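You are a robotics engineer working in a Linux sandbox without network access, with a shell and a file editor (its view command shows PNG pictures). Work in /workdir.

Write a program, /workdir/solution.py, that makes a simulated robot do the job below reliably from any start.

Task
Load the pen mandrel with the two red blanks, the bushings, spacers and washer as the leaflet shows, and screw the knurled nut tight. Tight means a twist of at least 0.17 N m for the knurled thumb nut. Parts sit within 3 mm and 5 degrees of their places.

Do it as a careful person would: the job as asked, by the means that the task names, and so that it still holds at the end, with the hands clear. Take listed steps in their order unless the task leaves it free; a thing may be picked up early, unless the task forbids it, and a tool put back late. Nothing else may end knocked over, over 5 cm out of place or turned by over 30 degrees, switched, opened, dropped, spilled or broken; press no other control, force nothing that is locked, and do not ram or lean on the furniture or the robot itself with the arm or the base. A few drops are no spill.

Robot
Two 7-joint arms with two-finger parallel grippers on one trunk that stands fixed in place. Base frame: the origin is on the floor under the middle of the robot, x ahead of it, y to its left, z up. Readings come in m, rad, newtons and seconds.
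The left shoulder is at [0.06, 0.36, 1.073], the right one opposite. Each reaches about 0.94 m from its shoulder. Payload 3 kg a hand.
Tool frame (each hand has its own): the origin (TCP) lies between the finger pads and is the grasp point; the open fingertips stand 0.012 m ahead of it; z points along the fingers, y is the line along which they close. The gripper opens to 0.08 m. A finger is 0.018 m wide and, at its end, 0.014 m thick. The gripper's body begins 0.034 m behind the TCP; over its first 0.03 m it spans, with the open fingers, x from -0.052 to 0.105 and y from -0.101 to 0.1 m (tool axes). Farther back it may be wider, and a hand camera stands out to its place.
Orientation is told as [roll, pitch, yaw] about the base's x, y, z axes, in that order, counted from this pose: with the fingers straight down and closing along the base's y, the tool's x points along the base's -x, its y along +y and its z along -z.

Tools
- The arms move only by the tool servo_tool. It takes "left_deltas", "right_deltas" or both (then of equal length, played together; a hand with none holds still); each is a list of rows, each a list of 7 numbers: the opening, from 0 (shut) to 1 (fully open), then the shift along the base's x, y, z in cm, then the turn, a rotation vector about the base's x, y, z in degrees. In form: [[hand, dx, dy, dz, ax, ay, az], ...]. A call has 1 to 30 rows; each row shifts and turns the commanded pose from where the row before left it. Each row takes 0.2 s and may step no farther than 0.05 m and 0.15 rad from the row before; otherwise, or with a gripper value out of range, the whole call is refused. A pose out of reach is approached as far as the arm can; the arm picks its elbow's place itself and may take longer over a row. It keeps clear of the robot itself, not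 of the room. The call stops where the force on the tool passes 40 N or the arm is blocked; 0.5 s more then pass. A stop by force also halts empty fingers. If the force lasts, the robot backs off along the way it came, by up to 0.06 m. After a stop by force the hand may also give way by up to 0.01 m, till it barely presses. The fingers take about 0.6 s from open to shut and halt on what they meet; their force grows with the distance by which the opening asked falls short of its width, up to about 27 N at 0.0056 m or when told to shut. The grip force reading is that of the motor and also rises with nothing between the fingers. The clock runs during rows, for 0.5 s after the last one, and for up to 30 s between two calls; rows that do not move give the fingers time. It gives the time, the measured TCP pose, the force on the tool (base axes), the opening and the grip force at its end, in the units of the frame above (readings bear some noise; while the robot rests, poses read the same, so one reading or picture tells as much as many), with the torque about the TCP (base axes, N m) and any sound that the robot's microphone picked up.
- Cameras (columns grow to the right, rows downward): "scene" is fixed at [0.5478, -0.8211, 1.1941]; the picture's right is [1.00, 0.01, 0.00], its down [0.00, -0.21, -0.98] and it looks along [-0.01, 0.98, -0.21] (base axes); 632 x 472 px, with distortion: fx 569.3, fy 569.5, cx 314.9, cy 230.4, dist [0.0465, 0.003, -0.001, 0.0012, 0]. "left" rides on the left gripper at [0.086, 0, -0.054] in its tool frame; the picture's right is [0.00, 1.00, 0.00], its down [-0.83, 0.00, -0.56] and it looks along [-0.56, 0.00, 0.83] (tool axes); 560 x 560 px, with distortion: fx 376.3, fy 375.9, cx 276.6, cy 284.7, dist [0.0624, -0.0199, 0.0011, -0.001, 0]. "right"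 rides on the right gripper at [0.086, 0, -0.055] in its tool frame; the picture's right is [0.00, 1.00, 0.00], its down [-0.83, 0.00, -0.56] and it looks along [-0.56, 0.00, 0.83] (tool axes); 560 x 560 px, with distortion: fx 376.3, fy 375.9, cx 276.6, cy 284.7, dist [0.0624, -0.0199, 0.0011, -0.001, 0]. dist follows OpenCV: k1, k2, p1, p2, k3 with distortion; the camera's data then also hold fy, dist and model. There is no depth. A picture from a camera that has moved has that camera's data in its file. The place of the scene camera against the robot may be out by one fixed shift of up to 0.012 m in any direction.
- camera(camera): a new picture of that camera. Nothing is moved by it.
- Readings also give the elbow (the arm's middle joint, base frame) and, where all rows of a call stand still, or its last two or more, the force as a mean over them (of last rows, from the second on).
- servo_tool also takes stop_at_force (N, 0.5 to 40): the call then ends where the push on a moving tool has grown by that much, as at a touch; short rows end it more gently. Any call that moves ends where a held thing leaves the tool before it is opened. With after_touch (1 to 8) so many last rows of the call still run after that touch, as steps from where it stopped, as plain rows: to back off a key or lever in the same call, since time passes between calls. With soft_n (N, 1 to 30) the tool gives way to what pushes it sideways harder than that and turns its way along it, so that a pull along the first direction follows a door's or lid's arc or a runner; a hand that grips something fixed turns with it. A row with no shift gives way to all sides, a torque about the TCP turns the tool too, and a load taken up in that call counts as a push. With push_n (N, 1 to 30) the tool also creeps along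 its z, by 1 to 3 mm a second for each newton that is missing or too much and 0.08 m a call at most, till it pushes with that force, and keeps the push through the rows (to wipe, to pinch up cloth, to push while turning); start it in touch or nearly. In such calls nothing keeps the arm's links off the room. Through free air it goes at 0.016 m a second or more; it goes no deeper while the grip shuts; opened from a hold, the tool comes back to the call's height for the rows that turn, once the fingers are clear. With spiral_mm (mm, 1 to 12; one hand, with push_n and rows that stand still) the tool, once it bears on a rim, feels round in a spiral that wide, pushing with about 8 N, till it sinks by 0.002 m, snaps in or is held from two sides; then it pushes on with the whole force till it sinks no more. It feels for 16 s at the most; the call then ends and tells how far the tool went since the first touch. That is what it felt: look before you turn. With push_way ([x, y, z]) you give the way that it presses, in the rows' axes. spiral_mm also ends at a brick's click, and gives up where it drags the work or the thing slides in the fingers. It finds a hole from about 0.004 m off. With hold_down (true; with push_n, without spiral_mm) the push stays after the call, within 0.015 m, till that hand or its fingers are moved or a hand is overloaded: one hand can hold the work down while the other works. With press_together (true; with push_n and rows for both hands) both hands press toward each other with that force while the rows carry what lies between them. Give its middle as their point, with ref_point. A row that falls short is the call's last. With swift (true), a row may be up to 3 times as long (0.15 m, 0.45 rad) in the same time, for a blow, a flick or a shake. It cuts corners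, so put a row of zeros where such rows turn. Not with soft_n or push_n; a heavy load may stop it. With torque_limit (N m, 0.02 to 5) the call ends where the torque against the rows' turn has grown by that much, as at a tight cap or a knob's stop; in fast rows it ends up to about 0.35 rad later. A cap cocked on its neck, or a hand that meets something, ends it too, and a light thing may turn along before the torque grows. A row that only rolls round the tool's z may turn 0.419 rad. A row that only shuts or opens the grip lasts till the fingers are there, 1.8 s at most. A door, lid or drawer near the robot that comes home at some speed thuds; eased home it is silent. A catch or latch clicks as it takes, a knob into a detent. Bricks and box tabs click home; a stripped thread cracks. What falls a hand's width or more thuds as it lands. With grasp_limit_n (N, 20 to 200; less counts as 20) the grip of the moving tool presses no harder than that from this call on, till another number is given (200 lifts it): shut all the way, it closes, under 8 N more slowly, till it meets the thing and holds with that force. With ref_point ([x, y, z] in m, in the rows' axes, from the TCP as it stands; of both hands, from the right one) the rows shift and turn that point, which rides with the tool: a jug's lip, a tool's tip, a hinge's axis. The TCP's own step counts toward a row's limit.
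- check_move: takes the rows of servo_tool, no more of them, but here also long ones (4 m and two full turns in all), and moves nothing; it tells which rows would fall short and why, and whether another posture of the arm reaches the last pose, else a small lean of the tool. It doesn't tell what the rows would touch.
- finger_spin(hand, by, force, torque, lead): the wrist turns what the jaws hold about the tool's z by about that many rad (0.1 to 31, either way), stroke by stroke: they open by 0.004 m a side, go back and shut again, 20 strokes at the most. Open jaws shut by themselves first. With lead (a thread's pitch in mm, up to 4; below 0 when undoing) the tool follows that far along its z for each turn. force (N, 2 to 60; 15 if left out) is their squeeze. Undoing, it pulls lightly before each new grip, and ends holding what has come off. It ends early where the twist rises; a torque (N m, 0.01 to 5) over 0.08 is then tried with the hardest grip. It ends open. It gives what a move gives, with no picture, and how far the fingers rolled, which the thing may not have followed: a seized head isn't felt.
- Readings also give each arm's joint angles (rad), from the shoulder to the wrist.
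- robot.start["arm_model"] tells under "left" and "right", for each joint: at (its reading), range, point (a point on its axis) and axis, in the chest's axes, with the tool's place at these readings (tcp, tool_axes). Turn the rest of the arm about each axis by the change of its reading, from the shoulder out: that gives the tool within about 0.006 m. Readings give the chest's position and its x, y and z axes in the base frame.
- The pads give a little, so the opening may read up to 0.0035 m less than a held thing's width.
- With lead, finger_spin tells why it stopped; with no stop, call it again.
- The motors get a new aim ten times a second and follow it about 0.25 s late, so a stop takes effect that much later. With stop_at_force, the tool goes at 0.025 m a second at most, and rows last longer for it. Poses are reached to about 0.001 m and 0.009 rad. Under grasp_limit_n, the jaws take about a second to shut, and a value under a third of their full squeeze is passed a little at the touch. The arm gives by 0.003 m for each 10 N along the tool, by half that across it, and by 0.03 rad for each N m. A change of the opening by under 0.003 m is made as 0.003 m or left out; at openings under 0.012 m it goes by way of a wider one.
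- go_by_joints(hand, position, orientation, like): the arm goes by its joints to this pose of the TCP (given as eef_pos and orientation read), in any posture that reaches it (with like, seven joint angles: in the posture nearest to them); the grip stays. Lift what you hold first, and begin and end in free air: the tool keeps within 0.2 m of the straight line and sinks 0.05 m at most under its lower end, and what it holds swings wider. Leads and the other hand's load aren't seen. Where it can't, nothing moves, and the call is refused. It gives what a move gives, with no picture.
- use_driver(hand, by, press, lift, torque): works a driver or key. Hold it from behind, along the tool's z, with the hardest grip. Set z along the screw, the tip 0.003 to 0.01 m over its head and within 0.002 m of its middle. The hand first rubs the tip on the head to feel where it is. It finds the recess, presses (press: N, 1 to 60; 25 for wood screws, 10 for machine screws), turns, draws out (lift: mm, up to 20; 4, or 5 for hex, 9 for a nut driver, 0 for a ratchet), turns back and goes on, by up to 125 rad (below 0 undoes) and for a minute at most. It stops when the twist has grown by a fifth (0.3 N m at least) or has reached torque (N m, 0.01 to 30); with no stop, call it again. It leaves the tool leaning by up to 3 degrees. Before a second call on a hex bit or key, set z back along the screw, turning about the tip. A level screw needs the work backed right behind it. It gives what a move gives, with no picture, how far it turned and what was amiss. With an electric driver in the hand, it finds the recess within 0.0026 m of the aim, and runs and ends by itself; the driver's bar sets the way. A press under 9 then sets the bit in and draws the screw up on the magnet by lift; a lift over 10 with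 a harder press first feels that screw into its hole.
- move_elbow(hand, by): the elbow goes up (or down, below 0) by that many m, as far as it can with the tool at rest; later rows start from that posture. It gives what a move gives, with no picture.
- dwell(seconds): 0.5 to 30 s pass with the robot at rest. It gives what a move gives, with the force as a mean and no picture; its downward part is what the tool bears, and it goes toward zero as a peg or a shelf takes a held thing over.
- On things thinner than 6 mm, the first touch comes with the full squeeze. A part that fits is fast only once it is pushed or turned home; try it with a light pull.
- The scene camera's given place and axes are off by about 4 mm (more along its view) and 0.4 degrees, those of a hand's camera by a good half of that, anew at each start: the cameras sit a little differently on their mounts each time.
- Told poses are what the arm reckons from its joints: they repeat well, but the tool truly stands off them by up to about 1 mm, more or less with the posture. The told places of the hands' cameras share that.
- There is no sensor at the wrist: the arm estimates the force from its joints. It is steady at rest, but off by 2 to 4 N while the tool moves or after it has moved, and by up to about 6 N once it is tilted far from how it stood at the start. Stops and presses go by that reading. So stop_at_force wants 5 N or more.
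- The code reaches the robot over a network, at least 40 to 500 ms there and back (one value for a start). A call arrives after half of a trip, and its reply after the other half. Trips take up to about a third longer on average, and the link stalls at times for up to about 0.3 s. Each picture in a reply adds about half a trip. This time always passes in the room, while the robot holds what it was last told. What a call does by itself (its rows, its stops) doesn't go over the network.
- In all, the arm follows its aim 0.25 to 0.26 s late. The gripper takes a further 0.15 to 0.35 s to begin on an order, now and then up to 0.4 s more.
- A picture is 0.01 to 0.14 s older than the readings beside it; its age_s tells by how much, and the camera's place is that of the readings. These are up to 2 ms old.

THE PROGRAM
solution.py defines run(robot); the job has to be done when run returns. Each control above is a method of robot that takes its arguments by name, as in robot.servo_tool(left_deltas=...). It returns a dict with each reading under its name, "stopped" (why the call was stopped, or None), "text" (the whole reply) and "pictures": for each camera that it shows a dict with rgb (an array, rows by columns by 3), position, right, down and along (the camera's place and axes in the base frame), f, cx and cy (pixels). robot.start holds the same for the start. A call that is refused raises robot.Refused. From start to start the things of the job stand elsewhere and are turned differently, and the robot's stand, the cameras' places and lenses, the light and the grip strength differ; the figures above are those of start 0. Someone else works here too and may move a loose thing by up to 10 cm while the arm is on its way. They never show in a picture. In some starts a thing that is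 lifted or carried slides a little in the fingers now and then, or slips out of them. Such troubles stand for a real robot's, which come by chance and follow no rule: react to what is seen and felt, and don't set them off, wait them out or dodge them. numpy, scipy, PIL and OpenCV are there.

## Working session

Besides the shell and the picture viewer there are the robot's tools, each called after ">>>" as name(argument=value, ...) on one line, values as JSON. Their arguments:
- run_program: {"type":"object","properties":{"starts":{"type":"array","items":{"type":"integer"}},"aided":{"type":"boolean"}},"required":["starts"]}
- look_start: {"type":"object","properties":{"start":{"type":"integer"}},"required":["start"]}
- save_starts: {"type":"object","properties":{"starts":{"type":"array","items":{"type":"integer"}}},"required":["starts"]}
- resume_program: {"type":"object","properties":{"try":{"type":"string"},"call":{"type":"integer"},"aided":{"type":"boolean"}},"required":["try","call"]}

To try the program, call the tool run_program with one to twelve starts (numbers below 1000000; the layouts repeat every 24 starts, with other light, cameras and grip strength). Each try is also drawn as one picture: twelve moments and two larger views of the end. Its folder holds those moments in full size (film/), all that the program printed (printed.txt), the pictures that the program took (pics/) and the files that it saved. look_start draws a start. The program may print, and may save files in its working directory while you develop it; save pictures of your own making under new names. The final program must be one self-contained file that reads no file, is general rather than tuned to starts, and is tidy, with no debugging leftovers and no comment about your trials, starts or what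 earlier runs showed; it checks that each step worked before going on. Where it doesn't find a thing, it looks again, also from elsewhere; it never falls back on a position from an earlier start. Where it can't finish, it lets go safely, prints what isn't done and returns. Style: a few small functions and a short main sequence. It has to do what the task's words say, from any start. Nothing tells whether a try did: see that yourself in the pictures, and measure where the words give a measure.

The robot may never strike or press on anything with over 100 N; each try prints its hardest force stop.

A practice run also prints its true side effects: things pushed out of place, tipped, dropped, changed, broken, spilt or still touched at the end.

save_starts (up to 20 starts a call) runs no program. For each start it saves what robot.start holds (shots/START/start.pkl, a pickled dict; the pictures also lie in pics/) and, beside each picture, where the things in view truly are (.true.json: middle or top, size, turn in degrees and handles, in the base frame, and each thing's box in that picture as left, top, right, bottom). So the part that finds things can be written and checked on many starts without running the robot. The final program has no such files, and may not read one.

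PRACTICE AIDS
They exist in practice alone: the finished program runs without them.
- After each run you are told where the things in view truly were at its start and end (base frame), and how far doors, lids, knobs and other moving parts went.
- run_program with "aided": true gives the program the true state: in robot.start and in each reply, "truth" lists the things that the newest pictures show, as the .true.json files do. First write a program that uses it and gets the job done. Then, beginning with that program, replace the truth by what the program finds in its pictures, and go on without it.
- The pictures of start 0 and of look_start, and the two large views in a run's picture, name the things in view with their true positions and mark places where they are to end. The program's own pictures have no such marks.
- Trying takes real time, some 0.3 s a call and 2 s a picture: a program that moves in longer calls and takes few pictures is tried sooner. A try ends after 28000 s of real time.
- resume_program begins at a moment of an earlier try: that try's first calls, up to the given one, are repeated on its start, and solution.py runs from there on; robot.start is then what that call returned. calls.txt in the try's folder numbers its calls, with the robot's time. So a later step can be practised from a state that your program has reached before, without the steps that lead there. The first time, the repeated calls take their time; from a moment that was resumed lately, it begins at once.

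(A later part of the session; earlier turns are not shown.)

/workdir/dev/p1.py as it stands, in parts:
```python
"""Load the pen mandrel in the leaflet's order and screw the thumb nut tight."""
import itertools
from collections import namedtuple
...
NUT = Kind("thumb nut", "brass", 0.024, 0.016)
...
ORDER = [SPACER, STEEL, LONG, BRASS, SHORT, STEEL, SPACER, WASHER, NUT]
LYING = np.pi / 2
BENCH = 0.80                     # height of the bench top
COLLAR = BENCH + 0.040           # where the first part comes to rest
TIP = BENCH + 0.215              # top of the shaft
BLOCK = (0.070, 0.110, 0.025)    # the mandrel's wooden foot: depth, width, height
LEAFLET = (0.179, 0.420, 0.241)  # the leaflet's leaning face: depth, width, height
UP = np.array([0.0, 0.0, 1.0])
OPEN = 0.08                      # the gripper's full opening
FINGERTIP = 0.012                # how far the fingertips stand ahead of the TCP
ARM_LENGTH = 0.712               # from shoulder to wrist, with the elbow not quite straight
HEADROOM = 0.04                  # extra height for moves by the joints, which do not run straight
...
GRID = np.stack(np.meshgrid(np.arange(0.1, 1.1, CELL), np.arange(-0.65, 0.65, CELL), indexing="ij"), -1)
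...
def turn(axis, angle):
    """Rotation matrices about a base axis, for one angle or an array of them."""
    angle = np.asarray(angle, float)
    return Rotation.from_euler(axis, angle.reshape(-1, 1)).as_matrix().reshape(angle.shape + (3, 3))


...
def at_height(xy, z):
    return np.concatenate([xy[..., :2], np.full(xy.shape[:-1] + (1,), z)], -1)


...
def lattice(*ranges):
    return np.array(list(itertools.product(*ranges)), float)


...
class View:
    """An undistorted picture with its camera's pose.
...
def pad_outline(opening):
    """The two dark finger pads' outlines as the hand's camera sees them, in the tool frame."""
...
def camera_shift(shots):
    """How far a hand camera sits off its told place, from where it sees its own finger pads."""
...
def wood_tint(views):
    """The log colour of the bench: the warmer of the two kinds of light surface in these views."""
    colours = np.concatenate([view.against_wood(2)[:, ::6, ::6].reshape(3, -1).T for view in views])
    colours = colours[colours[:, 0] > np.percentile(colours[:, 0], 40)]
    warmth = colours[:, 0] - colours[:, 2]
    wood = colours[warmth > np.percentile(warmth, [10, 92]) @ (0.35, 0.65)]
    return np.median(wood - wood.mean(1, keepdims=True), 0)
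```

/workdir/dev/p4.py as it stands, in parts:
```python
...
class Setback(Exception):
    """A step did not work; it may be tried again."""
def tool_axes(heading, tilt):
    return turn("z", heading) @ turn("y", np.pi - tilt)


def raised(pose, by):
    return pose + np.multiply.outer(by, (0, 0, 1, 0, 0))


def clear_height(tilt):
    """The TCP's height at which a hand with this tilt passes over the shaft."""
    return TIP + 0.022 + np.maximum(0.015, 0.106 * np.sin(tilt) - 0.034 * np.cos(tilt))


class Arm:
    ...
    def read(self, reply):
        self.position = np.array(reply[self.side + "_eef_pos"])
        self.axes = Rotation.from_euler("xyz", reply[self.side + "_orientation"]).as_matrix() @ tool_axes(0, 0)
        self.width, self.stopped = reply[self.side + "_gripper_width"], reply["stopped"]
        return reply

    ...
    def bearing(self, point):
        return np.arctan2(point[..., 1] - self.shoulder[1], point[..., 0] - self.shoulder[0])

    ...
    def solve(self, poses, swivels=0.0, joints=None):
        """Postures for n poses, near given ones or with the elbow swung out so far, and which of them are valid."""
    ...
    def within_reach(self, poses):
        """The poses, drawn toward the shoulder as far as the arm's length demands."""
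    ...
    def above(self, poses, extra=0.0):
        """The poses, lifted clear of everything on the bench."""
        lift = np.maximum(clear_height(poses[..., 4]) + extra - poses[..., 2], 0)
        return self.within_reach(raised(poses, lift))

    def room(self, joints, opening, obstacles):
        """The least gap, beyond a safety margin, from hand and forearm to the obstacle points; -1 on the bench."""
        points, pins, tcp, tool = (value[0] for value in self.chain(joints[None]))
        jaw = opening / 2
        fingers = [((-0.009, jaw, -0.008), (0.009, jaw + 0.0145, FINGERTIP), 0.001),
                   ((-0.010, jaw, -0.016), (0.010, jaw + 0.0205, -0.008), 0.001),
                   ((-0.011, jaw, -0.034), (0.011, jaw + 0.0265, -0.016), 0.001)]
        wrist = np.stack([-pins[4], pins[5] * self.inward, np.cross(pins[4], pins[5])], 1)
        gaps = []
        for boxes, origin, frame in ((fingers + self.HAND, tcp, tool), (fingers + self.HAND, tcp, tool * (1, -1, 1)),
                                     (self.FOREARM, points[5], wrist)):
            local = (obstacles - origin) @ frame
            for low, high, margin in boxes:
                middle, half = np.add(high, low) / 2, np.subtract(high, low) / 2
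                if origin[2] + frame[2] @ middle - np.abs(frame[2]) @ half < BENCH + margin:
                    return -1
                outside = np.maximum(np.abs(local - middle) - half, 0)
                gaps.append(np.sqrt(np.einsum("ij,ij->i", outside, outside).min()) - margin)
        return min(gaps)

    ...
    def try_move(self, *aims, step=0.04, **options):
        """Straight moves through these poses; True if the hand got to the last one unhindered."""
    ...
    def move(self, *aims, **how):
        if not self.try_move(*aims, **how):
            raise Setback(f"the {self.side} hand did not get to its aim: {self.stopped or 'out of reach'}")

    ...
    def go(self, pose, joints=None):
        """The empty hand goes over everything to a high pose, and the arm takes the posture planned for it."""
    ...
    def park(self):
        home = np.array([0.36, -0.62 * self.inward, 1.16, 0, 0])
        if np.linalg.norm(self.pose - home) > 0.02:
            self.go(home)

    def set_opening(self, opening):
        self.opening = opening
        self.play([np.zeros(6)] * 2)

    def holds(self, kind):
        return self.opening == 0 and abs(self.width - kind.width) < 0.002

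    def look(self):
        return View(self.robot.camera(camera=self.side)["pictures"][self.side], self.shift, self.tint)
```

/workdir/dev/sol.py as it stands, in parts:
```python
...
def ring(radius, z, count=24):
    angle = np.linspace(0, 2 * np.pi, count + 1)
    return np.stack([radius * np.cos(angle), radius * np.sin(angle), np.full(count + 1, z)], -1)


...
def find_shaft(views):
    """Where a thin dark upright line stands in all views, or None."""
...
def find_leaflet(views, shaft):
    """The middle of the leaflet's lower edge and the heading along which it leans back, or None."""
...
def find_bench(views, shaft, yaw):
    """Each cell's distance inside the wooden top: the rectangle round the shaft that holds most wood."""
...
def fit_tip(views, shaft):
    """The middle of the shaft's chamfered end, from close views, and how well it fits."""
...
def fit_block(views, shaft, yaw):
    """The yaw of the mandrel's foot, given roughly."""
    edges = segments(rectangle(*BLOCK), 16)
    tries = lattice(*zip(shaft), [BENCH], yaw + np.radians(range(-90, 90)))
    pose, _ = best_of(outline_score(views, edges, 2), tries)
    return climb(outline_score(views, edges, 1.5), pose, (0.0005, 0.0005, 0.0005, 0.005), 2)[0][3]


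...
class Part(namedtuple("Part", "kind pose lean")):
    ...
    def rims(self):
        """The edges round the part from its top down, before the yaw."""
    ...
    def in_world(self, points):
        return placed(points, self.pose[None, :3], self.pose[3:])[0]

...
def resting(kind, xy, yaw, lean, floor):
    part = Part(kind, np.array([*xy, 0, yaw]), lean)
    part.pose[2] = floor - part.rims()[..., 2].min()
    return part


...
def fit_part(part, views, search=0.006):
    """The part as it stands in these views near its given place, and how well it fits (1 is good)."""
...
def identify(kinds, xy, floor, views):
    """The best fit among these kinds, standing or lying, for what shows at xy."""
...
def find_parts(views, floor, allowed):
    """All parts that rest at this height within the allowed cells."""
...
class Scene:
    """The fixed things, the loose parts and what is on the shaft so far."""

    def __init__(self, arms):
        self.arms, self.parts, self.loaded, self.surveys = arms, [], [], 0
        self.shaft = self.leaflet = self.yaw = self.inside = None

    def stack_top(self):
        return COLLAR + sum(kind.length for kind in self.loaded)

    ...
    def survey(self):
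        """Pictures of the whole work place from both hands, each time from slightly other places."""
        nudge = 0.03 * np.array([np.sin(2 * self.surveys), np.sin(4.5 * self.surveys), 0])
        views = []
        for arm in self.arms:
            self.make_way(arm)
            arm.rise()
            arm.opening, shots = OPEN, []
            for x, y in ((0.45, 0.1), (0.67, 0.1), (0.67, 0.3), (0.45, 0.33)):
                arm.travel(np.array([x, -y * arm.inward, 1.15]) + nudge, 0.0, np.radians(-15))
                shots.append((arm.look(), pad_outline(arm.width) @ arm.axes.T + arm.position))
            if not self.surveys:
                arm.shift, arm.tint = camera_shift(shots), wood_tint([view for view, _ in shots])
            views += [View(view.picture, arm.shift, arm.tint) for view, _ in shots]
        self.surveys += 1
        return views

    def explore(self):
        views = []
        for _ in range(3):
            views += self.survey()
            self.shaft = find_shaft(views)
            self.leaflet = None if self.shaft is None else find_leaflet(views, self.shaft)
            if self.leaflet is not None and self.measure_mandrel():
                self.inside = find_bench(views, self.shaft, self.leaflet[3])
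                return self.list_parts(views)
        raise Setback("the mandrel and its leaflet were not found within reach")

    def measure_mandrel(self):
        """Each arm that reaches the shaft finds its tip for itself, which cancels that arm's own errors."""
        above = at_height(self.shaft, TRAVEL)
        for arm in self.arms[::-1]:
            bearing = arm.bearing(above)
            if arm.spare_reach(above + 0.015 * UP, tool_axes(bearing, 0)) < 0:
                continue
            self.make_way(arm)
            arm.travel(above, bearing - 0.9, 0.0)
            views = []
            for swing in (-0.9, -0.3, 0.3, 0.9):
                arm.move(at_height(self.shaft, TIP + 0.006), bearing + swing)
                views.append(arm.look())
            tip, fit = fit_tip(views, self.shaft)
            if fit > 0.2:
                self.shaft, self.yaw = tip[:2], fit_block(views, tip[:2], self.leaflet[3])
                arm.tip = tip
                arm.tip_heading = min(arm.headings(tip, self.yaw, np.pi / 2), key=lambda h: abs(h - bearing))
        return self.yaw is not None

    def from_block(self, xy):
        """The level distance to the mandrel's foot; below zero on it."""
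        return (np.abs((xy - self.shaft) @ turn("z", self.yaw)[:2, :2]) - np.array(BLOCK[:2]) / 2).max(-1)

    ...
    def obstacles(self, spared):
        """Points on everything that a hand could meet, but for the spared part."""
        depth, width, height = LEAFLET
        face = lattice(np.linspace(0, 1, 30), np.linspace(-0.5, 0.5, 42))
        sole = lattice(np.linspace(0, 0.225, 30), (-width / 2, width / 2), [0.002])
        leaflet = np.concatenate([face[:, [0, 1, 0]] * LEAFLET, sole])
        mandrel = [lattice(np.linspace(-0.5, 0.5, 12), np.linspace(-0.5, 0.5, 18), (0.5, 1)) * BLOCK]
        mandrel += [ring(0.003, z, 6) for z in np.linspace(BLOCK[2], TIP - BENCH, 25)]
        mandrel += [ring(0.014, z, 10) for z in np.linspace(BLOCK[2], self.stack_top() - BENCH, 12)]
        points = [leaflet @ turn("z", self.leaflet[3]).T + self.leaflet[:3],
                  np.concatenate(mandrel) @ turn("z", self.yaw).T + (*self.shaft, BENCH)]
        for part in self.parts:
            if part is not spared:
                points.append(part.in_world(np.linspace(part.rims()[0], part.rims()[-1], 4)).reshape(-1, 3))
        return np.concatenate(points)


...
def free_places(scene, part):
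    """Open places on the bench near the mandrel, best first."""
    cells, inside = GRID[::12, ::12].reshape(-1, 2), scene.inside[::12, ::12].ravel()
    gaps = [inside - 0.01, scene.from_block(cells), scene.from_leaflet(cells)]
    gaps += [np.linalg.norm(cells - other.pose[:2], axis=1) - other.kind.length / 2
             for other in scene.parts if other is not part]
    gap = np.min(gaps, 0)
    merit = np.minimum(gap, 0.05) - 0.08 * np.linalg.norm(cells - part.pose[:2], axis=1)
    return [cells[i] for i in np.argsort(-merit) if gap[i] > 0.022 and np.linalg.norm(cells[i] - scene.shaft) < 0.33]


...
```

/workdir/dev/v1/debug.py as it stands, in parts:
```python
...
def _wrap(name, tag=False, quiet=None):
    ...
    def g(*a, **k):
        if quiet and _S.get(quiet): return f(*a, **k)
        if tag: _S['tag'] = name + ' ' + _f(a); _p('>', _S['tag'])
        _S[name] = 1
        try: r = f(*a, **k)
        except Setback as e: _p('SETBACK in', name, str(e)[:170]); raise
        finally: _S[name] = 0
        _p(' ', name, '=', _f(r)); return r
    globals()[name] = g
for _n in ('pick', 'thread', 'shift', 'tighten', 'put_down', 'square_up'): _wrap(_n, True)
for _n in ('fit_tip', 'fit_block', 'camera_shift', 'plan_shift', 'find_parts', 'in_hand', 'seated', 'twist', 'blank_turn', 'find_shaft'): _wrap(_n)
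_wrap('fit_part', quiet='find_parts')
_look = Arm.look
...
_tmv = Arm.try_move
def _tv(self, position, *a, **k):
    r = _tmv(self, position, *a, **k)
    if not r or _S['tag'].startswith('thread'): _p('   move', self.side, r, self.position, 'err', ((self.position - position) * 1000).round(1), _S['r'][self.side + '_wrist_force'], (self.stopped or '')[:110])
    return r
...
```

```bash
cd /workdir && sed -i 's/wrist = np.stack(\[-pins\[4\], pins\[5\] \* self.inward, np.cross(pins\[4\], pins\[5\])\], 1)/wrist = np.stack([-pins[4], pins[5], np.cross(pins[4], pins[5])], 1) * self.inward/' dev/p4.py && sed -i 's/^ARM_LENGTH = 0.712/ARM_LENGTH = 0.713/' dev/p1.py
cat > dev/p5.py <<'EOF'


# ---------------------------------------------------------------- what stands where

class Scene:
    """The fixed things, the loose parts and what is on the shaft so far."""

    def __init__(self, arms):
        self.arms, self.parts, self.loaded, self.surveys = arms, [], [], 0
        self.shaft = self.leaflet = self.yaw = self.inside = None
        self.lookouts, self.failed_grips = {}, []

    def stack_top(self):
        return COLLAR + sum(kind.length for kind in self.loaded)

    def call_up(self, arm, pose, opening, joints=None):
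        """Parks the other arm and brings this hand high over a pose."""
        for other in self.arms:
            if other is not arm:
                other.park()
        arm.go(arm.above(pose, HEADROOM), joints)
        if arm.opening != opening:
            arm.set_opening(opening)

    def survey(self):
        """Pictures of the whole work place from both hands, each time from slightly other places."""
        nudge = 0.03 * np.array([np.sin(2 * self.surveys), np.sin(4.5 * self.surveys), 0, 0, 0])
        views = []
        for arm in self.arms:
            poses = [nudge + (x, -y * arm.inward, 1.15, 0, -0.26)
                     for x, y in ((0.45, 0.1), (0.67, 0.1), (0.67, 0.3), (0.43, 0.33))]
            self.call_up(arm, poses[0], OPEN)
            shots = [(arm.look_from(arm.within_reach(pose)), pad_outline(arm.width) @ arm.axes.T + arm.position)
                     for pose in poses]
            if not self.surveys:
                arm.shift, arm.tint = camera_shift(shots), wood_tint([view for view, _ in shots])
            views += [View(view.picture, arm.shift, arm.tint) for view, _ in shots]
        self.surveys += 1
        return views

    def explore(self):
        views = []
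        for _ in range(3):
            views += self.survey()
            self.shaft = find_shaft(views)
            self.leaflet = None if self.shaft is None else find_leaflet(views, self.shaft)
            if self.leaflet is not None and any([self.measure_mandrel(arm) for arm in self.arms[::-1]]):
                self.inside = find_bench(views, self.shaft, self.yaw)
                return self.list_parts(views)
        raise Setback("the mandrel and its leaflet were not found within reach")

    def measure_mandrel(self, arm):
        """Each arm that reaches the shaft finds its tip for itself, which cancels that arm's own errors."""
        for tilt, swing in ((0, 0.9), (0.2, 0.7), (0.35, 0.55), (0.45, 0.45)):
            headings = arm.bearing(self.shaft) + np.linspace(-swing, swing, 4)
            poses = lattice(*zip(self.shaft), [TIP + 0.007], headings, [tilt])
            if arm.solve(raised(poses, 0.015))[1].all():
                break
        else:
            return False
        self.call_up(arm, poses[0], OPEN)
        views = [arm.look_from(pose) for pose in poses]
        tip, fit = fit_tip(views, self.shaft)
        if fit > 0.2:
            arm.tip, self.lookouts[arm] = tip, poses
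            if self.yaw is None or not tilt:
                self.shaft, self.yaw = tip[:2], fit_block(views, tip[:2], self.leaflet[3])
        return fit > 0.2

    def from_block(self, xy):
        """The level distance to the mandrel's foot; below zero on it."""
        return (np.abs((xy - self.shaft) @ turn("z", self.yaw)[:2, :2]) - np.array(BLOCK[:2]) / 2).max(-1)

    def from_leaflet(self, xy):
        back, aside = np.moveaxis((xy - self.leaflet[:2]) @ turn("z", self.leaflet[3])[:2, :2], -1, 0)
        return np.maximum(-back, np.minimum(np.abs(aside) - LEAFLET[1] / 2 - 0.005 - 0.3 * back, 0.22 - back))

    def list_parts(self, views):
        reached = np.min([np.linalg.norm(GRID - arm.shoulder[:2], axis=-1) for arm in self.arms], 0) < 0.92
        on_bench = reached & (self.inside > 0.003) & (self.from_leaflet(GRID) > 0.003)
        on_block = self.from_block(GRID) < 0
        found = find_parts(views, BENCH, on_bench & ~on_block)
        found += find_parts(views, BENCH + BLOCK[2], on_block & (np.linalg.norm(GRID - self.shaft, axis=-1) > 0.016))
        self.parts, wanted = [], ORDER[len(self.loaded):]
        for _, part in sorted(found, key=lambda pair: -pair[0]):
            if part.kind in wanted:
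                wanted.remove(part.kind)
                self.parts.append(part)

    def obstacles(self, spared=None):
        """Points on everything that a hand could meet, but for the spared part."""
        face = lattice(np.linspace(0, 1, 30), np.linspace(-0.5, 0.5, 42))
        sole = lattice(np.linspace(0, 0.225, 30), (-LEAFLET[1] / 2, LEAFLET[1] / 2), [0.002])
        leaflet = np.concatenate([face[:, [0, 1, 0]] * LEAFLET, sole])
        mandrel = [lattice(np.linspace(-0.5, 0.5, 12), np.linspace(-0.5, 0.5, 18), (0.5, 1)) * BLOCK]
        mandrel += [ring(0.003, z, 6) for z in np.linspace(BLOCK[2], TIP - BENCH, 25)]
        mandrel += [ring(0.013, z, 10) for z in np.linspace(BLOCK[2], self.stack_top() - BENCH, 12)]
        points = [leaflet @ turn("z", self.leaflet[3]).T + self.leaflet[:3],
                  np.concatenate(mandrel) @ turn("z", self.yaw).T + (*self.shaft, BENCH)]
        for part in self.parts:
            if part is not spared:
                points.append(part.in_world(np.linspace(part.rims()[0], part.rims()[-1], 4)).reshape(-1, 3))
        return np.concatenate(points)


# ---------------------------------------------------------------- planning

Way = namedtuple("Way", "arm pose joints merit")  # joints is the posture in which to begin, high over the pose
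AMPLE = 0.012                                     # more room than this is worth no more effort


def jaws_for(kind):
    return kind.width + 0.012


def best_way(arm, poses, efforts, opening, obstacles):
    """The pose and elbow with the most room on the way down, less 1 mm for each unit of effort; or None."""
    swivels = np.repeat([0.0, 0.7, -0.7, 1.3], len(poses))
    poses, efforts = np.tile(poses, (4, 1)), 0.001 * (np.tile(efforts, 4) + 2 * np.abs(swivels))
    joints, valid = arm.solve(poses, swivels)
    if not valid.any():
        return None
    poses, efforts, postures, valid = poses[valid], efforts[valid], [joints[valid]], True
    for share in (0.08, 0.22, 0.42, 0.65, 1):
        waypoints = arm.within_reach(raised(poses, share * (arm.above(poses, HEADROOM) - poses)[:, 2]))
        joints, reached = arm.solve(waypoints, joints=postures[-1])
        postures, valid = postures + [joints], valid & reached
    best = None
    for i in sorted(np.flatnonzero(valid), key=lambda i: efforts[i]):
        room, least = AMPLE, best.merit + efforts[i] if best else 0
        for joints in postures[:-1]:
            room = min(room, arm.room(joints[i], opening, obstacles)) if room > least else room
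        if room > least:
            best = Way(arm, poses[i], postures[-1][i], room - efforts[i])
    return best


def grip_pose(part, heading, tilt):
    """Where the TCP goes to hold a resting part: well down on it, but with the fingertips clear of the ground."""
    heights = part.in_world(part.rims())[..., 2]
    lowest = heights.min() + 0.0016 + FINGERTIP * np.cos(tilt) + 0.009 * abs(np.sin(tilt))
    return np.array([*part.pose[:2], max(lowest, heights.max() - 0.014), heading, tilt])


def way_to_part(scene, arm, part, tilt, period=None):
    """The best grip with this tilt. Grips like those that have failed here count as much effort."""
    period = period or (np.pi if part.lean == LYING else np.pi / 2 if part.kind.colour == "red" else np.radians(10))
    poses = np.reshape([grip_pose(part, h, tilt) for h in arm.headings(part.pose, part.pose[3], period)], (-1, 5))
    efforts = np.abs(poses[:, 3] - arm.bearing(part.pose)) + 4 * np.linalg.norm(arm.position - part.pose[:3])
    efforts += 30 * max(0, part.pose[1] * arm.inward - 0.15)
    efforts += sum(8 * np.exp(-np.linalg.norm((poses - way.pose) * (60, 60, 0, 1, 1), axis=1))
                   for way in scene.failed_grips if way.arm is arm)
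    return best_way(arm, poses, efforts, jaws_for(part.kind), scene.obstacles(part)) if len(poses) else None


def way_to_shaft(scene, arm, height, tilt, roll, yaw=0.0, period=np.pi / 12):
    """The best pose with the shaft between the fingers, headed near roll from the arm's own direction."""
    poses = lattice(*zip(arm.tip[:2]), [height], arm.headings(arm.tip, yaw, period), [tilt])
    efforts = 2 * np.abs(poses[:, 3] - arm.bearing(arm.tip) - roll) + 4 * np.linalg.norm(arm.position - arm.tip)
    return best_way(arm, poses, efforts, 0.05, scene.obstacles())


def plan_loading(scene, parts):
    """A part, a grip on it and the way to stand it upright over the shaft in that same grip; or None."""
    plan, merit = None, -np.inf
    for part in parts:
        tilts = {0: (0, 10, -10, 20, -20, -30, -40), LYING: LYING_TILTS}.get(part.lean, ())
        for (rank, tilt), arm in itertools.product(enumerate(np.radians(tilts)), scene.lookouts):
            grip = way_to_part(scene, arm, part, tilt, 2 * np.pi if part.lean and part.kind is NUT else None) \
                if AMPLE - 0.002 * rank > merit + 0.001 else None
            if grip and grip.merit - 0.002 * rank > merit:
                roll = 0 if part.lean else grip.pose[3] - arm.bearing(grip.pose)
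                faces = (scene.yaw, np.pi / 2) if part.kind.colour == "red" else ()
                goal = way_to_shaft(scene, arm, TIP + part.kind.length, tilt + part.lean, roll, *faces)
                if goal:
                    plan, merit = (part, grip, goal), grip.merit - 0.002 * rank
    return plan


LYING_TILTS = (-40, -30, -48, -20, -10, 0)


def free_places(scene, part):
    """Open places on the bench near the mandrel, best first."""
    cells, inside = GRID[::16, ::16].reshape(-1, 2), scene.inside[::16, ::16].ravel()
    gaps = [inside - 0.01, scene.from_block(cells), scene.from_leaflet(cells)]
    gaps += [np.linalg.norm(cells - other.pose[:2], axis=1) - other.kind.length / 2
             for other in scene.parts if other is not part]
    gap = np.min(gaps, 0)
    merit = np.minimum(gap, 0.05) - 0.08 * np.linalg.norm(cells - part.pose[:2], axis=1)
    return [cells[i] for i in np.argsort(-merit) if gap[i] > 0.022 and np.linalg.norm(cells[i] - scene.shaft) < 0.33]


def plan_shift(scene, parts):
    """A part that can't be loaded from where it is, a grip, a way to set it down, and how it will then rest.

    An upside-down nut is set down on its side, from where it can be loaded.
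    """
    for part, tilt, arm in itertools.product(parts, np.radians([0, 22, -20, -40]), scene.arms):
        tumbles = part.lean == np.pi
        grip = way_to_part(scene, arm, part, tilt) if tilt > 0 or not tumbles else None
        for xy, swing in itertools.product(free_places(scene, part)[:20], range(4 if part.lean else 1)) if grip else ():
            headings = arm.headings(xy, grip.pose[3] + swing * np.pi / 4, np.pi if part.lean else np.pi / 6)
            there = resting(part.kind, xy, 0, min(part.lean, LYING), BENCH)
            poses = np.array([grip_pose(there, heading, -0.86 if tumbles else tilt) for heading in headings])
            goal = best_way(arm, poses, np.abs(headings - grip.pose[3]), jaws_for(part.kind), scene.obstacles(part))
            if goal:
                there.pose[3] = goal.pose[3] + (np.pi if tumbles else part.pose[3] - grip.pose[3])
                after = copy.copy(scene)
                after.parts = [other for other in scene.parts if other is not part]
                plan = plan_loading(after, [there])
                if plan and plan[1].merit > 0:
                    return part, grip, goal, there
    raise Setback(f"no hand has room to take the {parts[0].kind.name}")
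EOF
cat > dev/p6.py <<'EOF'


# ---------------------------------------------------------------- handling

def pick(scene, part, grip):
    """Takes the part, looking again on the way down. Gives its middle in the tool frame.

    If from near it proves to rest otherwise than it seemed to, that is noted and the result is None.
    """
    arm, floor = grip.arm, part.in_world(part.rims())[..., 2].min()
    scene.call_up(arm, grip.pose, jaws_for(part.kind), grip.joints)
    scene.failed_grips.append(grip)
    seen, views = part, []
    for height in (0.1, 0.045, 0.0):
        aim = grip_pose(seen, grip.pose[3] + seen.pose[3] - part.pose[3], grip.pose[4])
        arm.move(arm.within_reach(raised(aim, height)) if height else aim, stop_at_force=15 if height else 9)
        views.append(arm.look())
        seen, fit = fit_part(seen, views[-1:] if height else views, 0.006 if height else 0.002)
        if height < 0.1:
            other, other_fit = identify([part.kind], seen.pose[:2], floor, views[-2:])
            if other.lean != part.lean and other_fit > 0.5:
                scene.parts = [other if one is part else one for one in scene.parts]
                return None
        if fit < 0.4 or np.linalg.norm(seen.pose[:2] - part.pose[:2]) > 0.009:
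            raise Setback(f"the {part.kind.name} is no longer where it was")
    held = (seen.pose[:3] - arm.position) @ arm.axes * (1, 0, 1)
    arm.set_opening(0.0)
    if not arm.holds(part.kind):
        raise Setback(f"the fingers did not close on the {part.kind.name}")
    arm.move(arm.within_reach(raised(arm.pose, 0.06)), step=0.02)
    if not arm.holds(part.kind):
        raise Setback(f"the {part.kind.name} did not come up with the hand")
    scene.failed_grips.pop()
    scene.parts = [other for other in scene.parts if other is not part]
    return held


def put_down(way, kind):
    arm = way.arm
    arm.go(arm.above(way.pose, HEADROOM), way.joints)
    arm.move(arm.within_reach(raised(way.pose, 0.07)), step=0.02)
    arm.move(raised(way.pose, 0.015), stop_at_force=12)
    arm.try_move(way.pose, step=0.002, stop_at_force=8)
    arm.set_opening(jaws_for(kind))


def thread(scene, goal, kind, held):
    """Brings the held part over the shaft's tip and lowers it until the shaft is well inside it."""
    arm, attitude = goal.arm, goal.pose[3:]
    touch = np.append(arm.tip + kind.length / 2 * UP - tool_axes(*attitude) @ held, attitude)
    depth = 0.008 if kind is NUT else min(touch[2] - TIP + 0.022, TIP - scene.stack_top() - 0.002)
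    passing = max(touch[2] + 0.022, clear_height(attitude[1])) - np.array([arm.position[2], touch[2]])
    arm.move(*arm.within_reach(raised(np.array([arm.pose, touch]), passing)), raised(touch, 0.014))
    arm.look()
    for ahead, aside in [(0, 0), (2, 0), (-2, 0), (0, 1.5), (0, -1.5), (4, 0), (-4, 0)]:
        aim = touch + np.append(turn("z", attitude[0]) @ (ahead, aside, 0) / 1000, (0, 0))
        arm.try_move(raised(aim, 0.004), step=0.005, stop_at_force=10)
        if not arm.holds(kind):
            raise Setback(f"the {kind.name} slipped from the fingers")
        arm.try_move(raised(aim, -min(depth, 0.01)), step=0.002, stop_at_force=10 if kind is NUT else 14)
        if touch[2] - arm.position[2] > 0.004:
            if kind is not NUT:
                arm.try_move(raised(arm.pose, touch[2] - depth - arm.position[2]), step=0.004, stop_at_force=20)
            return arm.set_opening(jaws_for(kind))
    raise Setback(f"the {kind.name} did not go onto the shaft")


def bring(scene, kind):
    """Takes a part of this kind one step on: True if onto the shaft, False if only nearer to it."""
    parts = [part for part in scene.parts if part.kind is kind]
    if not parts:
        raise Setback(f"no {kind.name} is to be seen")
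    plan = plan_loading(scene, parts)
    part, grip, goal, there = (*plan, None) if plan else plan_shift(scene, parts)
    try:
        held = pick(scene, part, grip)
        if held is None:
            return False
        if there:
            put_down(goal, kind)
            scene.parts.append(there)
        else:
            thread(scene, goal, kind, held)
        return not there
    finally:
        if grip.arm.opening == 0:
            grip.arm.set_opening(0.0)
            if grip.arm.holds(kind):
                put_down(grip, kind)
            grip.arm.set_opening(jaws_for(kind))


def on_stack(scene, kind):
    """A part of this kind on top of the stack, or None if none is seen there."""
    arm = min(scene.lookouts, key=lambda arm: np.linalg.norm(arm.position - arm.tip))
    poses = scene.lookouts[arm][1:3]
    scene.call_up(arm, poses[0], OPEN)
    views = [arm.look_from(raised(pose, 0.012)) for pose in poses]
    yaws = scene.yaw + np.radians((0, 30, -30) if kind.colour == "red" else [0])
    guesses = [resting(kind, arm.tip[:2], yaw, 0, scene.stack_top() + 0.006 * (kind is NUT)) for yaw in yaws]
    part, fit = max((fit_part(guess, views, 0) for guess in guesses), key=lambda pair: pair[1])
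    return part if fit > SEATED else None


SEATED = 0.2


def square_up(scene, blank):
    """Turns the blank on the shaft, taking it from the side, until it stands square with the mandrel's foot."""
    for _ in range(4):
        skew = (blank.pose[3] - scene.yaw + np.pi / 4) % (np.pi / 2) - np.pi / 4
        if abs(skew) < np.radians(2.2):
            return
        height = blank.pose[2] + blank.kind.length / 2 - 0.012
        ways = [way_to_shaft(scene, arm, height, tilt, 0, scene.yaw + skew / 2, np.pi / 2)
                for arm in scene.lookouts for tilt in (1.05, 1.2)]
        way = max(filter(None, ways), key=lambda way: way.merit, default=None)
        if not way:
            break
        half = np.array([0, 0, 0, skew / 2, 0])
        scene.call_up(way.arm, way.pose, 0.05, way.joints)
        way.arm.move(raised(way.pose, TIP + 0.03 - height), step=0.02)
        way.arm.move(way.pose, way.pose + half, stop_at_force=12)
        way.arm.set_opening(0.0)
        way.arm.try_move(np.append(way.arm.position, way.pose[3:] - half[3:]), stop_at_force=20)
        way.arm.set_opening(0.05)
        way.arm.move(way.pose, raised(way.pose, TIP + 0.03 - height), step=0.02)
        blank = on_stack(scene, blank.kind) or blank
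    raise Setback(f"the {blank.kind.name} does not stand square")


def load(scene, kind, troubles):
    """Gets the next part onto the stack, looking for it anew whenever something goes wrong."""
    for _ in range(10):
        try:
            if not bring(scene, kind):
                continue
        except troubles as why:
            print("Trying again:", why)
        part = on_stack(scene, kind)
        if part:
            return part
        scene.list_parts(scene.survey())
    raise Setback(f"the {kind.name} is not on the mandrel")


def tighten(scene):
    """Spins the nut down the thread until it stalls on the stack."""
    seat = scene.stack_top() + NUT.length - 0.003
    ways = [way_to_shaft(scene, arm, seat + 0.006, 0.0, 0.6 * arm.inward) for arm in scene.lookouts]
    way = max(filter(None, ways), key=lambda way: way.merit, default=None)
    if not way:
        raise Setback("no hand can turn the nut from above")
    arm = way.arm
    scene.call_up(arm, way.pose, jaws_for(NUT), way.joints)
    arm.move(arm.above(way.pose))
    arm.move(raised(way.pose, 0.008), stop_at_force=10)
    arm.move(way.pose, stop_at_force=10)
    for _ in range(6):
        arm.read(arm.robot.finger_spin(hand=arm.side, by=31, lead=1.0, torque=0.35))
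        if arm.stopped:
            return
    raise Setback("the nut is not tight")


def run(robot):
    scene, troubles = Scene([Arm(robot, "right"), Arm(robot, "left")]), (Setback, robot.Refused)
    try:
        scene.explore()
        for kind in ORDER:
            part = load(scene, kind, troubles)
            if kind.colour == "red":
                square_up(scene, part)
            if kind is NUT:
                tighten(scene)
            scene.loaded.append(kind)
    except troubles as why:
        print("Not done:", why)
    for arm in scene.arms:
        arm.park()
EOF
python3 - <<'EOF'
s=open('/workdir/dev/p4.py').read()
s+='''
    def look_from(self, pose):
        self.move(pose)
        return self.look()
'''
open('/workdir/dev/p4.py','w').write(s)
s=open('/workdir/dev/p1.py').read()
s=s.replace("import itertools","import copy\nimport itertools")
open('/workdir/dev/p1.py','w').write(s)
s=open('/workdir/dev/debug.py').read()
s=s.replace("""    if isinstance(x, Grip): return f"<{x.arm.side} h{np.degrees(x.heading):.0f} t{np.degrees(x.tilt):.0f} m{x.merit*1000:.1f}>\"""","""    if isinstance(x, Way): return f"<{x.arm.side} h{np.degrees(x.pose[3]):.0f} t{np.degrees(x.pose[4]):.0f} s{x.joints[2]:.1f} m{x.merit*1000:.1f}>\"""")
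s=s.replace("'shift', 'tighten'","'on_stack', 'tighten'").replace("_wrap('fit_part', quiet='find_parts')","_wrap('fit_part', quiet='identify'); _wrap('identify', quiet='find_parts')")
s=s.replace("""def _tv(self, position, *a, **k):
    r = _tmv(self, position, *a, **k)""","""def _tv(self, *a, **k):
    r = _tmv(self, *a, **k); position = a[-1][:3]""").replace("(self.stopped or '')[:110]","(self.stopped or '')[11:75]")
open('/workdir/dev/debug.py','w').write(s)
EOF
cat > dev/t_plan.py <<'EOF'
import sys,time,pickle,json,types; sys.path.insert(0,'dev')
import util as U
exec(open('dev/sol.py').read())
R=pickle.load(open('tmp/fixed.pkl','rb'))
def mock(i):
    s,log=U.survey(i); sh,p,lf=R[i]; rb=types.SimpleNamespace(start=s)
    sc=Scene([Arm(rb,'right'),Arm(rb,'left')]); sc.shaft=p; sc.leaflet=lf; sc.yaw=round(lf[3]/(np.pi/4))*np.pi/4
    sc.inside=find_bench([View(l[4],*sh[l[0]]) for l in log],p,lf[3])
    for a in sc.arms:
        for tilt, swing in ((0, 0.9), (0.2, 0.7), (0.35, 0.55), (0.45, 0.45)):
            poses = lattice(*zip(p), [TIP + 0.007], a.bearing(p) + np.linspace(-swing, swing, 4), [tilt])
            if a.solve(raised(poses, 0.015))[1].all(): a.tip=at_height(p,TIP); sc.lookouts[a]=poses; break
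    for t in json.load(open(f'shots/{i}/pics/000_scene.true.json'))['things']:
        for k in set(ORDER):
            if abs(t['size'][2]-k.length)+abs(t['size'][0]-k.width)<1e-4: sc.parts.append(resting(k,t['centre'][:2],np.radians(t['yaw'])*(k.colour=='red'),0,BENCH))
    return sc
def W(g): return f"{g.arm.side[0]}{np.degrees(g.pose[3]):.0f}"+(f"t{np.degrees(g.pose[4]):.0f}" if g.pose[4] else '')+(f"s{g.joints[2]:.1f}" if abs(g.joints[2])>.3 else '')+f"/{g.merit*1000:.0f}" if g else 'None'
if __name__=='__main__':
  for i in range(12):
    sc=mock(i); t0=time.time(); out=[]
    for k in ORDER:
        parts=[p for p in sc.parts if p.kind is k]
        plan=plan_loading(sc,parts)
        if plan: p=plan[0]; out.append(W(plan[1]))
        else:
            p=parts[0]
            try: p,g,goal,there=plan_shift(sc,parts); out.append(f"[{k.name[:5]} {W(g)} {p.pose[:2]}->{there.pose[:2].round(2)}]")
            except Setback as e: out.append('FAIL')
        sc.parts=[q for q in sc.parts if q is not p]
        if k.colour=='red':
            for sk in (0,.39,-.39):
                ws=[way_to_shaft(sc, arm, sc.stack_top()+k.length-.012, tilt, 0, sc.yaw+sk, np.pi / 2) for arm in sc.lookouts for tilt in (1.05, 1.2)]
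                out.append('{%d}'%sum(map(bool,ws)))
        sc.loaded.append(k)
    print(i,[a.side[0]+str(v[0,4]) for a,v in sc.lookouts.items()],round(time.time()-t0),*out)
EOF
dev/build.sh debug skip && python3 dev/t_plan.py
```

```text
1078 solution.py
0 ['r0.0', 'l0.0'] 9 r60t10/10 l-30/10 l-32/9 {2} {2} {4} r20/10 l-50/10 {3} {3} {4} l-30/10 r100s0.6/4 l-10/10 r50/10
1 ['r0.0', 'l0.0'] 5 r60/10 l-40/10 l-46/10 {3} {4} {4} l-20/10 r21/9 {4} {4} {4} r70/5 r20s0.8/7 r0s0.6/8 r20/10
2 ['r0.0', 'l0.0'] 12 r20/10 l-30/10 l5/10 {2} {2} {4} r10/10 r28s0.6/9 {3} {3} {4} l-30/10 r110t10s0.6/0 r20s0.5/8 r40/8
3 ['r0.35', 'l0.0'] 8 l-150t10/7 l-50t10/9 l-36/10 {4} {3} {3} r10t20/10 r75t20/4 {4} {4} {4} l-70/9 r20t20/10 l10/9 r10t20/10
4 ['r0.0', 'l0.0'] 8 r70/9 l-30/10 l-14/10 {3} {3} {4} r40/10 l0/10 {4} {4} {4} r30t10/4 r30t10/10 r40/10 r70t20s0.6/8
5 ['r0.0', 'l0.0'] 9 r70/9 l-40/10 l-63/9 {3} {2} {4} r30/10 l-30/10 {3} {3} {4} r40/10 r90t10s0.9/5 r20/10 r20/10
6 ['r0.0', 'l0.0'] 4 r10/10 l-10/10 l-80/9 {3} {2} {4} r20/10 l8/10 {4} {3} {4} l-30/10 r50t10/9 r10/10 r40/10
7 ['r0.0', 'l0.0'] 9 r30/10 r80/10 r81/10 {3} {2} {3} l0/10 l37/10 {4} {4} {4} l-30t10/10 r30s0.8/5 l-20/10 r100t10s0.7/8
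8 ['r0.0', 'l0.0'] 8 r-10/9 l-20/10 l10/10 {3} {2} {4} r20/10 l-49/10 {3} {3} {4} r50t10/10 r0t10s0.5/8 r30/10 r10/10
9 ['r0.0', 'l0.0'] 5 r40/10 l-10/10 l11/9 {3} {3} {4} r20/10 l-9/10 {3} {3} {4} l-20/10 r10/10 l-40/10 r20/10
10 ['r0.0', 'l0.0'] 7 r10/10 l-40/10 l-85/-3 {2} {2} {4} r10/10 r94/9 {3} {3} {4} r30/10 r40/9 l-50/10 r70t10s1.0/6
11 ['r0.0', 'l0.0'] 5 r20/10 l-150/7 l-35/10 {4} {4} {4} l-20/10 l-46/9 {4} {4} {4} r60t10/9 r20t10/10 r50/10 r40/10
```

>>> run_program(starts=[1,2,3], aided=true)

```text
start 1: the program ran to its end; ended at 576 s after 300 calls; force stops 0; side effects: none; picture: runs/011_start1/film.png
truly, at the start (base frame, m): black spacer middle [0.487, 0.032, 0.807], turned 89.0 degrees; steel bushing middle [0.4, 0.169, 0.806], turned -15.0 degrees; long drilled blank middle [0.507, 0.294, 0.826], turned -46.0 degrees; brass bushing middle [0.434, 0.259, 0.806], turned -65.0 degrees; short drilled blank middle [0.431, 0.128, 0.819], turned -159.0 degrees; steel bushing middle [0.298, 0.283, 0.806], turned 149.0 degrees; black spacer middle [0.624, 0.037, 0.807], turned -80.0 degrees; thick white washer middle [0.592, 0.019, 0.804], turned 22.0 degrees; knurled thumb nut middle [0.739, -0.178, 0.808], turned 135.0 degrees
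truly, at the end (base frame, m): black spacer middle [0.53, 0.106, 0.847], turned 102.0 degrees; steel bushing middle [0.53, 0.106, 0.86], turned 79.0 degrees; long drilled blank middle [0.53, 0.106, 0.892], turned -44.0 degrees; brass bushing middle [0.53, 0.106, 0.924], turned -78.0 degrees; short drilled blank middle [0.53, 0.106, 0.949], turned -135.0 degrees; steel bushing middle [0.53, 0.106, 0.974], turned 138.0 degrees; black spacer middle [0.53, 0.106, 0.987], turned -34.0 degrees; thick white washer middle [0.53, 0.106, 0.998], turned 37.0 degrees; knurled thumb nut middle [0.53, 0.106, 1.017], turned 149.0 degrees
truly, parts that move: start button slides from 0 (shut) to 4 (open) mm: -0 at the start, -0 to -0 on the way, -0 at the end; stop button slides from 0 (shut) to 4 (open) mm: -0 at the start, -0 to -0 on the way, -0 at the end; direction switch turns from 0 (shut) to 80 (open) degrees: 0 at the start, 0 to 0 on the way, 0 at the end; speed dial turns from 0 (shut) to 270 (open) degrees: 60 at the start, 60 to 60 on the way, 60 at the end
Trying again: the brass bushing is no longer where it was

start 2: the program ran to its end; ended at 498 s after 284 calls; force stops 0; side effects: none; picture: runs/011_start2/film.png
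truly, at the start (base frame, m): black spacer middle [0.667, -0.019, 0.807], turned 100.0 degrees; steel bushing middle [0.5, 0.079, 0.806], turned 109.0 degrees; long drilled blank middle [0.521, 0.159, 0.826], turned 95.0 degrees; brass bushing middle [0.821, -0.172, 0.806], turned -173.0 degrees; short drilled blank middle [0.682, -0.08, 0.819], turned 28.0 degrees; steel bushing middle [0.43, 0.112, 0.806], turned 75.0 degrees; black spacer middle [0.783, -0.144, 0.807], turned -29.0 degrees; thick white washer middle [0.744, -0.063, 0.804], turned -143.0 degrees; knurled thumb nut middle [0.543, -0.014, 0.808], turned -107.0 degrees; mandrel leaflet middle [0.775, 0.126, 0.923], turned -42.0 degrees
truly, at the end (base frame, m): black spacer middle [0.601, 0.035, 0.987], turned 139.0 degrees; steel bushing middle [0.601, 0.036, 0.974], turned 104.0 degrees; long drilled blank middle [0.601, 0.036, 0.892], turned 45.0 degrees; short drilled blank middle [0.601, 0.036, 0.949], turned 45.0 degrees; black spacer middle [0.601, 0.036, 0.847], turned -12.0 degrees; thick white washer middle [0.601, 0.036, 0.998], turned -132.0 degrees; knurled thumb nut middle [0.601, 0.036, 1.017], turned -122.0 degrees

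start 3: the program ran to its end; ended at 1452 s after 771 calls; force stops 0; side effects: none; picture: runs/011_start3/film.png
truly, at the start (base frame, m): black spacer middle [0.774, -0.212, 0.807], turned 30.0 degrees; steel bushing middle [0.682, 0.255, 0.806], turned 84.0 degrees; long drilled blank middle [0.685, 0.199, 0.826], turned 144.0 degrees; brass bushing middle [0.764, -0.151, 0.806], turned 68.0 degrees; short drilled blank middle [0.741, -0.003, 0.819], turned 75.0 degrees; steel bushing middle [0.697, 0.005, 0.806], turned 129.0 degrees; black spacer middle [0.736, 0.209, 0.807], turned 94.0 degrees; thick white washer middle [0.683, 0.043, 0.804], turned 136.0 degrees; knurled thumb nut middle [0.719, -0.198, 0.808], turned 90.0 degrees
truly, at the end (base frame, m): black spacer middle [0.75, 0.1, 0.987], turned 49.0 degrees; steel bushing middle [0.75, 0.1, 0.86], turned 37.0 degrees; long drilled blank middle [0.75, 0.1, 0.892], turned -180.0 degrees; brass bushing middle [0.75, 0.1, 0.924], turned 96.0 degrees; short drilled blank middle [0.75, 0.1, 0.949], turned 0.0 degrees; steel bushing middle [0.75, 0.1, 0.974], turned 139.0 degrees; black spacer middle [0.75, 0.1, 0.847], turned 57.0 degrees; thick white washer middle [0.75, 0.1, 0.998], turned 141.0 degrees; knurled thumb nut middle [0.75, 0.1, 1.017], turned 103.0 degrees
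truly, parts that move: start button slides from 0 (shut) to 4 (open) mm: -0 at the start, -0 to -0 on the way, -0 at the end; stop button slides from 0 (shut) to 4 (open) mm: -0 at the start, -0 to -0 on the way, -0 at the end; direction switch turns from 0 (shut) to 80 (open) degrees: 0 at the start, 0 to 0 on the way, 0 at the end; main switch turns from 0 (shut) to 90 (open) degrees: 90 at the start, 90 to 90 on the way, 90 at the end
Trying again: the thumb nut did not go onto the shaft
Trying again: the thumb nut did not go onto the shaft
Trying again: the thumb nut did not go onto the shaft
Trying again: the thumb nut did not go onto the shaft
Trying again: the thumb nut did not go onto the shaft
Trying again: the thumb nut did not go onto the shaft
Trying again: the thumb nut did not go onto the shaft
Trying again: the thumb nut did not go onto the shaft
```

```bash
cd /workdir
grep -m1 -B10 -A22 "> thread.*thumb nut" runs/011_start3/dbg.txt | cut -c1-150; grep -h "fit_tip\|fit_block" runs/011_start3/dbg.txt; grep -h "> thread.*nut\|TRUE held knurl" runs/011_start3/dbg.txt | cut -c1-120 | tail -8; grep -h -A1 "> square_up" runs/011*/dbg.txt | cut -c1-120
```

```text
[230 459.1] > on_stack (white washer)
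[237 468.5]   fit_part = (<white washer [0.7496 0.0997 0.9985] 0.3 lean 0> 0.376)
[237 468.5]   on_stack = <white washer [0.7496 0.0997 0.9985] 0.3 lean 0>
[237 468.5] > pick (<thumb nut [ 0.7178 -0.1986  0.808 ] 0.0 lean 0> <right h10 t20 s-0.0 m9.3>)
[243 486.5]   fit_part = (<thumb nut [ 0.7185 -0.1973  0.808 ] 0.0 lean 0> 1.248)
[245 490.0]   fit_part = (<thumb nut [ 0.7185 -0.1969  0.808 ] 0.0 lean 0> 1.178)
[245 490.0]   identify = (<thumb nut [ 0.7185 -0.1972  0.808 ] 0.0 lean 0> 1.205)
[247 493.8]   fit_part = (<thumb nut [ 0.7187 -0.1972  0.808 ] 0.0 lean 0> 1.084)
[247 493.8]   identify = (<thumb nut [ 0.7187 -0.1967  0.808 ] 0.0 lean 0> 1.009)
[249 498.0]   pick = [ 0.0028 -0.      0.0077]
[249 498.0] > thread (<right h30 t20 s-0.0 m8.7> thumb nut [ 0.0028 -0.      0.0077])
[250 501.8]    move right True [0.7505 0.101  1.0426] err [0.1 0.3 0.6] [1.0, 2.5, 0.2] 
[251 501.8]    TRUE held knurled thumb nut [ 3.  -1.1  8.1] tilt 0 w 0.0242
[252 503.6]    move right True [0.7502 0.1009 1.0317] err [-0.2  0.2 -0.3] [0.3, 2.6, 0.5] 
[253 505.7]    move right True [0.7496 0.1008 1.0252] err [-0.8  0.1  5.2] [-4.1, 0.5, 6.6] 
[254 507.1]    move right False [0.7498 0.1009 1.0252] err [-2.3 -0.8 -6.8] [0.3, 1.1, -0.1] row 3 (right hand): the force on the tool changed by as m
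[255 508.5]    move right False [0.7498 0.1009 1.0252] err [-2.3 -0.8  5.2] [0.0, 0.5, 0.3] row 3 (right hand): the force on the tool changed by as mu
[256 509.9]    move right False [0.7497 0.1009 1.0252] err [ 1.1  1.2 -6.8] [-0.8, 0.4, 0.9] row 3 (right hand): the force on the tool changed by as m
[257 511.4]    move right True [0.7493 0.1007 1.0252] err [0.7 1.  5.2] [2.5, 3.6, 5.6] 
[258 512.8]    move right True [0.7493 0.1008 1.0264] err [-0.3 -1.2 -5.6] [2.9, 2.4, -1.5] 
[259 514.5]    move right True [0.7496 0.1013 1.025 ] err [-0.  -0.7  5. ] [-0.2, -1.5, 4.2] 
[260 515.8]    move right True [0.7503 0.1006 1.0276] err [-0.8  1.2 -4.4] [-1.5, 0.1, -1.6] 
[261 517.5]    move right True [0.7503 0.1009 1.0252] err [-0.8  1.5  5.2] [-6.0, 1.4, 5.8] 
[262 519.2]    move right False [0.7518 0.1017 1.0265] err [-2.  -1.  -5.5] [-1.7, -0.3, 0.4] row 3 (right hand): the force on the tool changed by as 
[263 520.9]    move right False [0.7518 0.1019 1.0254] err [-2.  -0.8  5.4] [0.0, 0.3, 1.1] row 5 (right hand): the force on the tool changed by as mu
[264 522.2]    move right False [0.7506 0.1012 1.0276] err [ 3.7  2.5 -4.4] [0.0, -0.8, -0.1] row 3 (right hand): the force on the tool changed by as 
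[265 523.7]    move right False [0.7508 0.1013 1.0254] err [3.9 2.6 5.4] [3.4, 1.0, 0.6] row 4 (right hand): the force on the tool changed by as much 
[265 523.7] SETBACK in thread the thumb nut did not go onto the shaft
[266 524.8] > put_down (<right h10 t20 s-0.0 m9.3> thumb nut)
[272 539.6]   put_down = None
[273 540.7] > on_stack (thumb nut)
[280 551.8]   fit_part = (<thumb nut [0.7522 0.0988 1.017 ] 0.3 lean 0> 0.077)
[280 551.8]   on_stack = None
[29 42.5]   fit_tip = ([0.7498 0.0996 1.0154] 0.549)
[29 42.5]   fit_block = 0.005
[40 58.4]   fit_tip = ([0.7503 0.1007 1.0118] 0.325)
[559 1060.4] > thread (<right h30 t20 s-0.0 m8.6> thumb nut [ 0.0031 -0.      0.0073])
[561 1064.2]    TRUE held knurled thumb nut [ 3.1 -1.7  6.7] tilt 0 w 0.0237
[621 1174.4] > thread (<right h30 t20 s-0.0 m8.6> thumb nut [0.0021 0.     0.008 ])
[623 1178.2]    TRUE held knurled thumb nut [ 2.  -1.9  7.9] tilt 0 w 0.0238
[683 1289.9] > thread (<right h30 t20 s-0.0 m8.6> thumb nut [0.0034 0.     0.0069])
[685 1293.7]    TRUE held knurled thumb nut [ 3.6 -1.2  7.3] tilt 0 w 0.0238
[745 1402.8] > thread (<right h30 t20 s-0.0 m8.6> thumb nut [ 0.003  -0.      0.0078])
[747 1406.6]    TRUE held knurled thumb nut [ 2.  -1.7  7.1] tilt 0 w 0.0238
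[113 208.0] > square_up (<long blank [0.5306 0.1069 0.892 ] 45.9 lean 0>)
[113 208.0]   square_up = None
--
[195 366.4] > square_up (<short blank [0.5306 0.1068 0.949 ] 45.3 lean 0>)
[195 366.4]   square_up = None
--
[116 202.9] > square_up (<long blank [0.6011 0.035  0.892 ] 45.5 lean 0>)
[116 202.9]   square_up = None
--
[168 295.2] > square_up (<short blank [0.601  0.0348 0.949 ] 46.4 lean 0>)
[168 295.2]   square_up = None
--
[113 218.9] > square_up (<long blank [0.75   0.0992 0.892 ] -0.2 lean 0>)
[113 218.9]   square_up = None
--
[163 322.1] > square_up (<short blank [0.7497 0.0993 0.949 ] -0.2 lean 0>)
[163 322.1]   square_up = None
```

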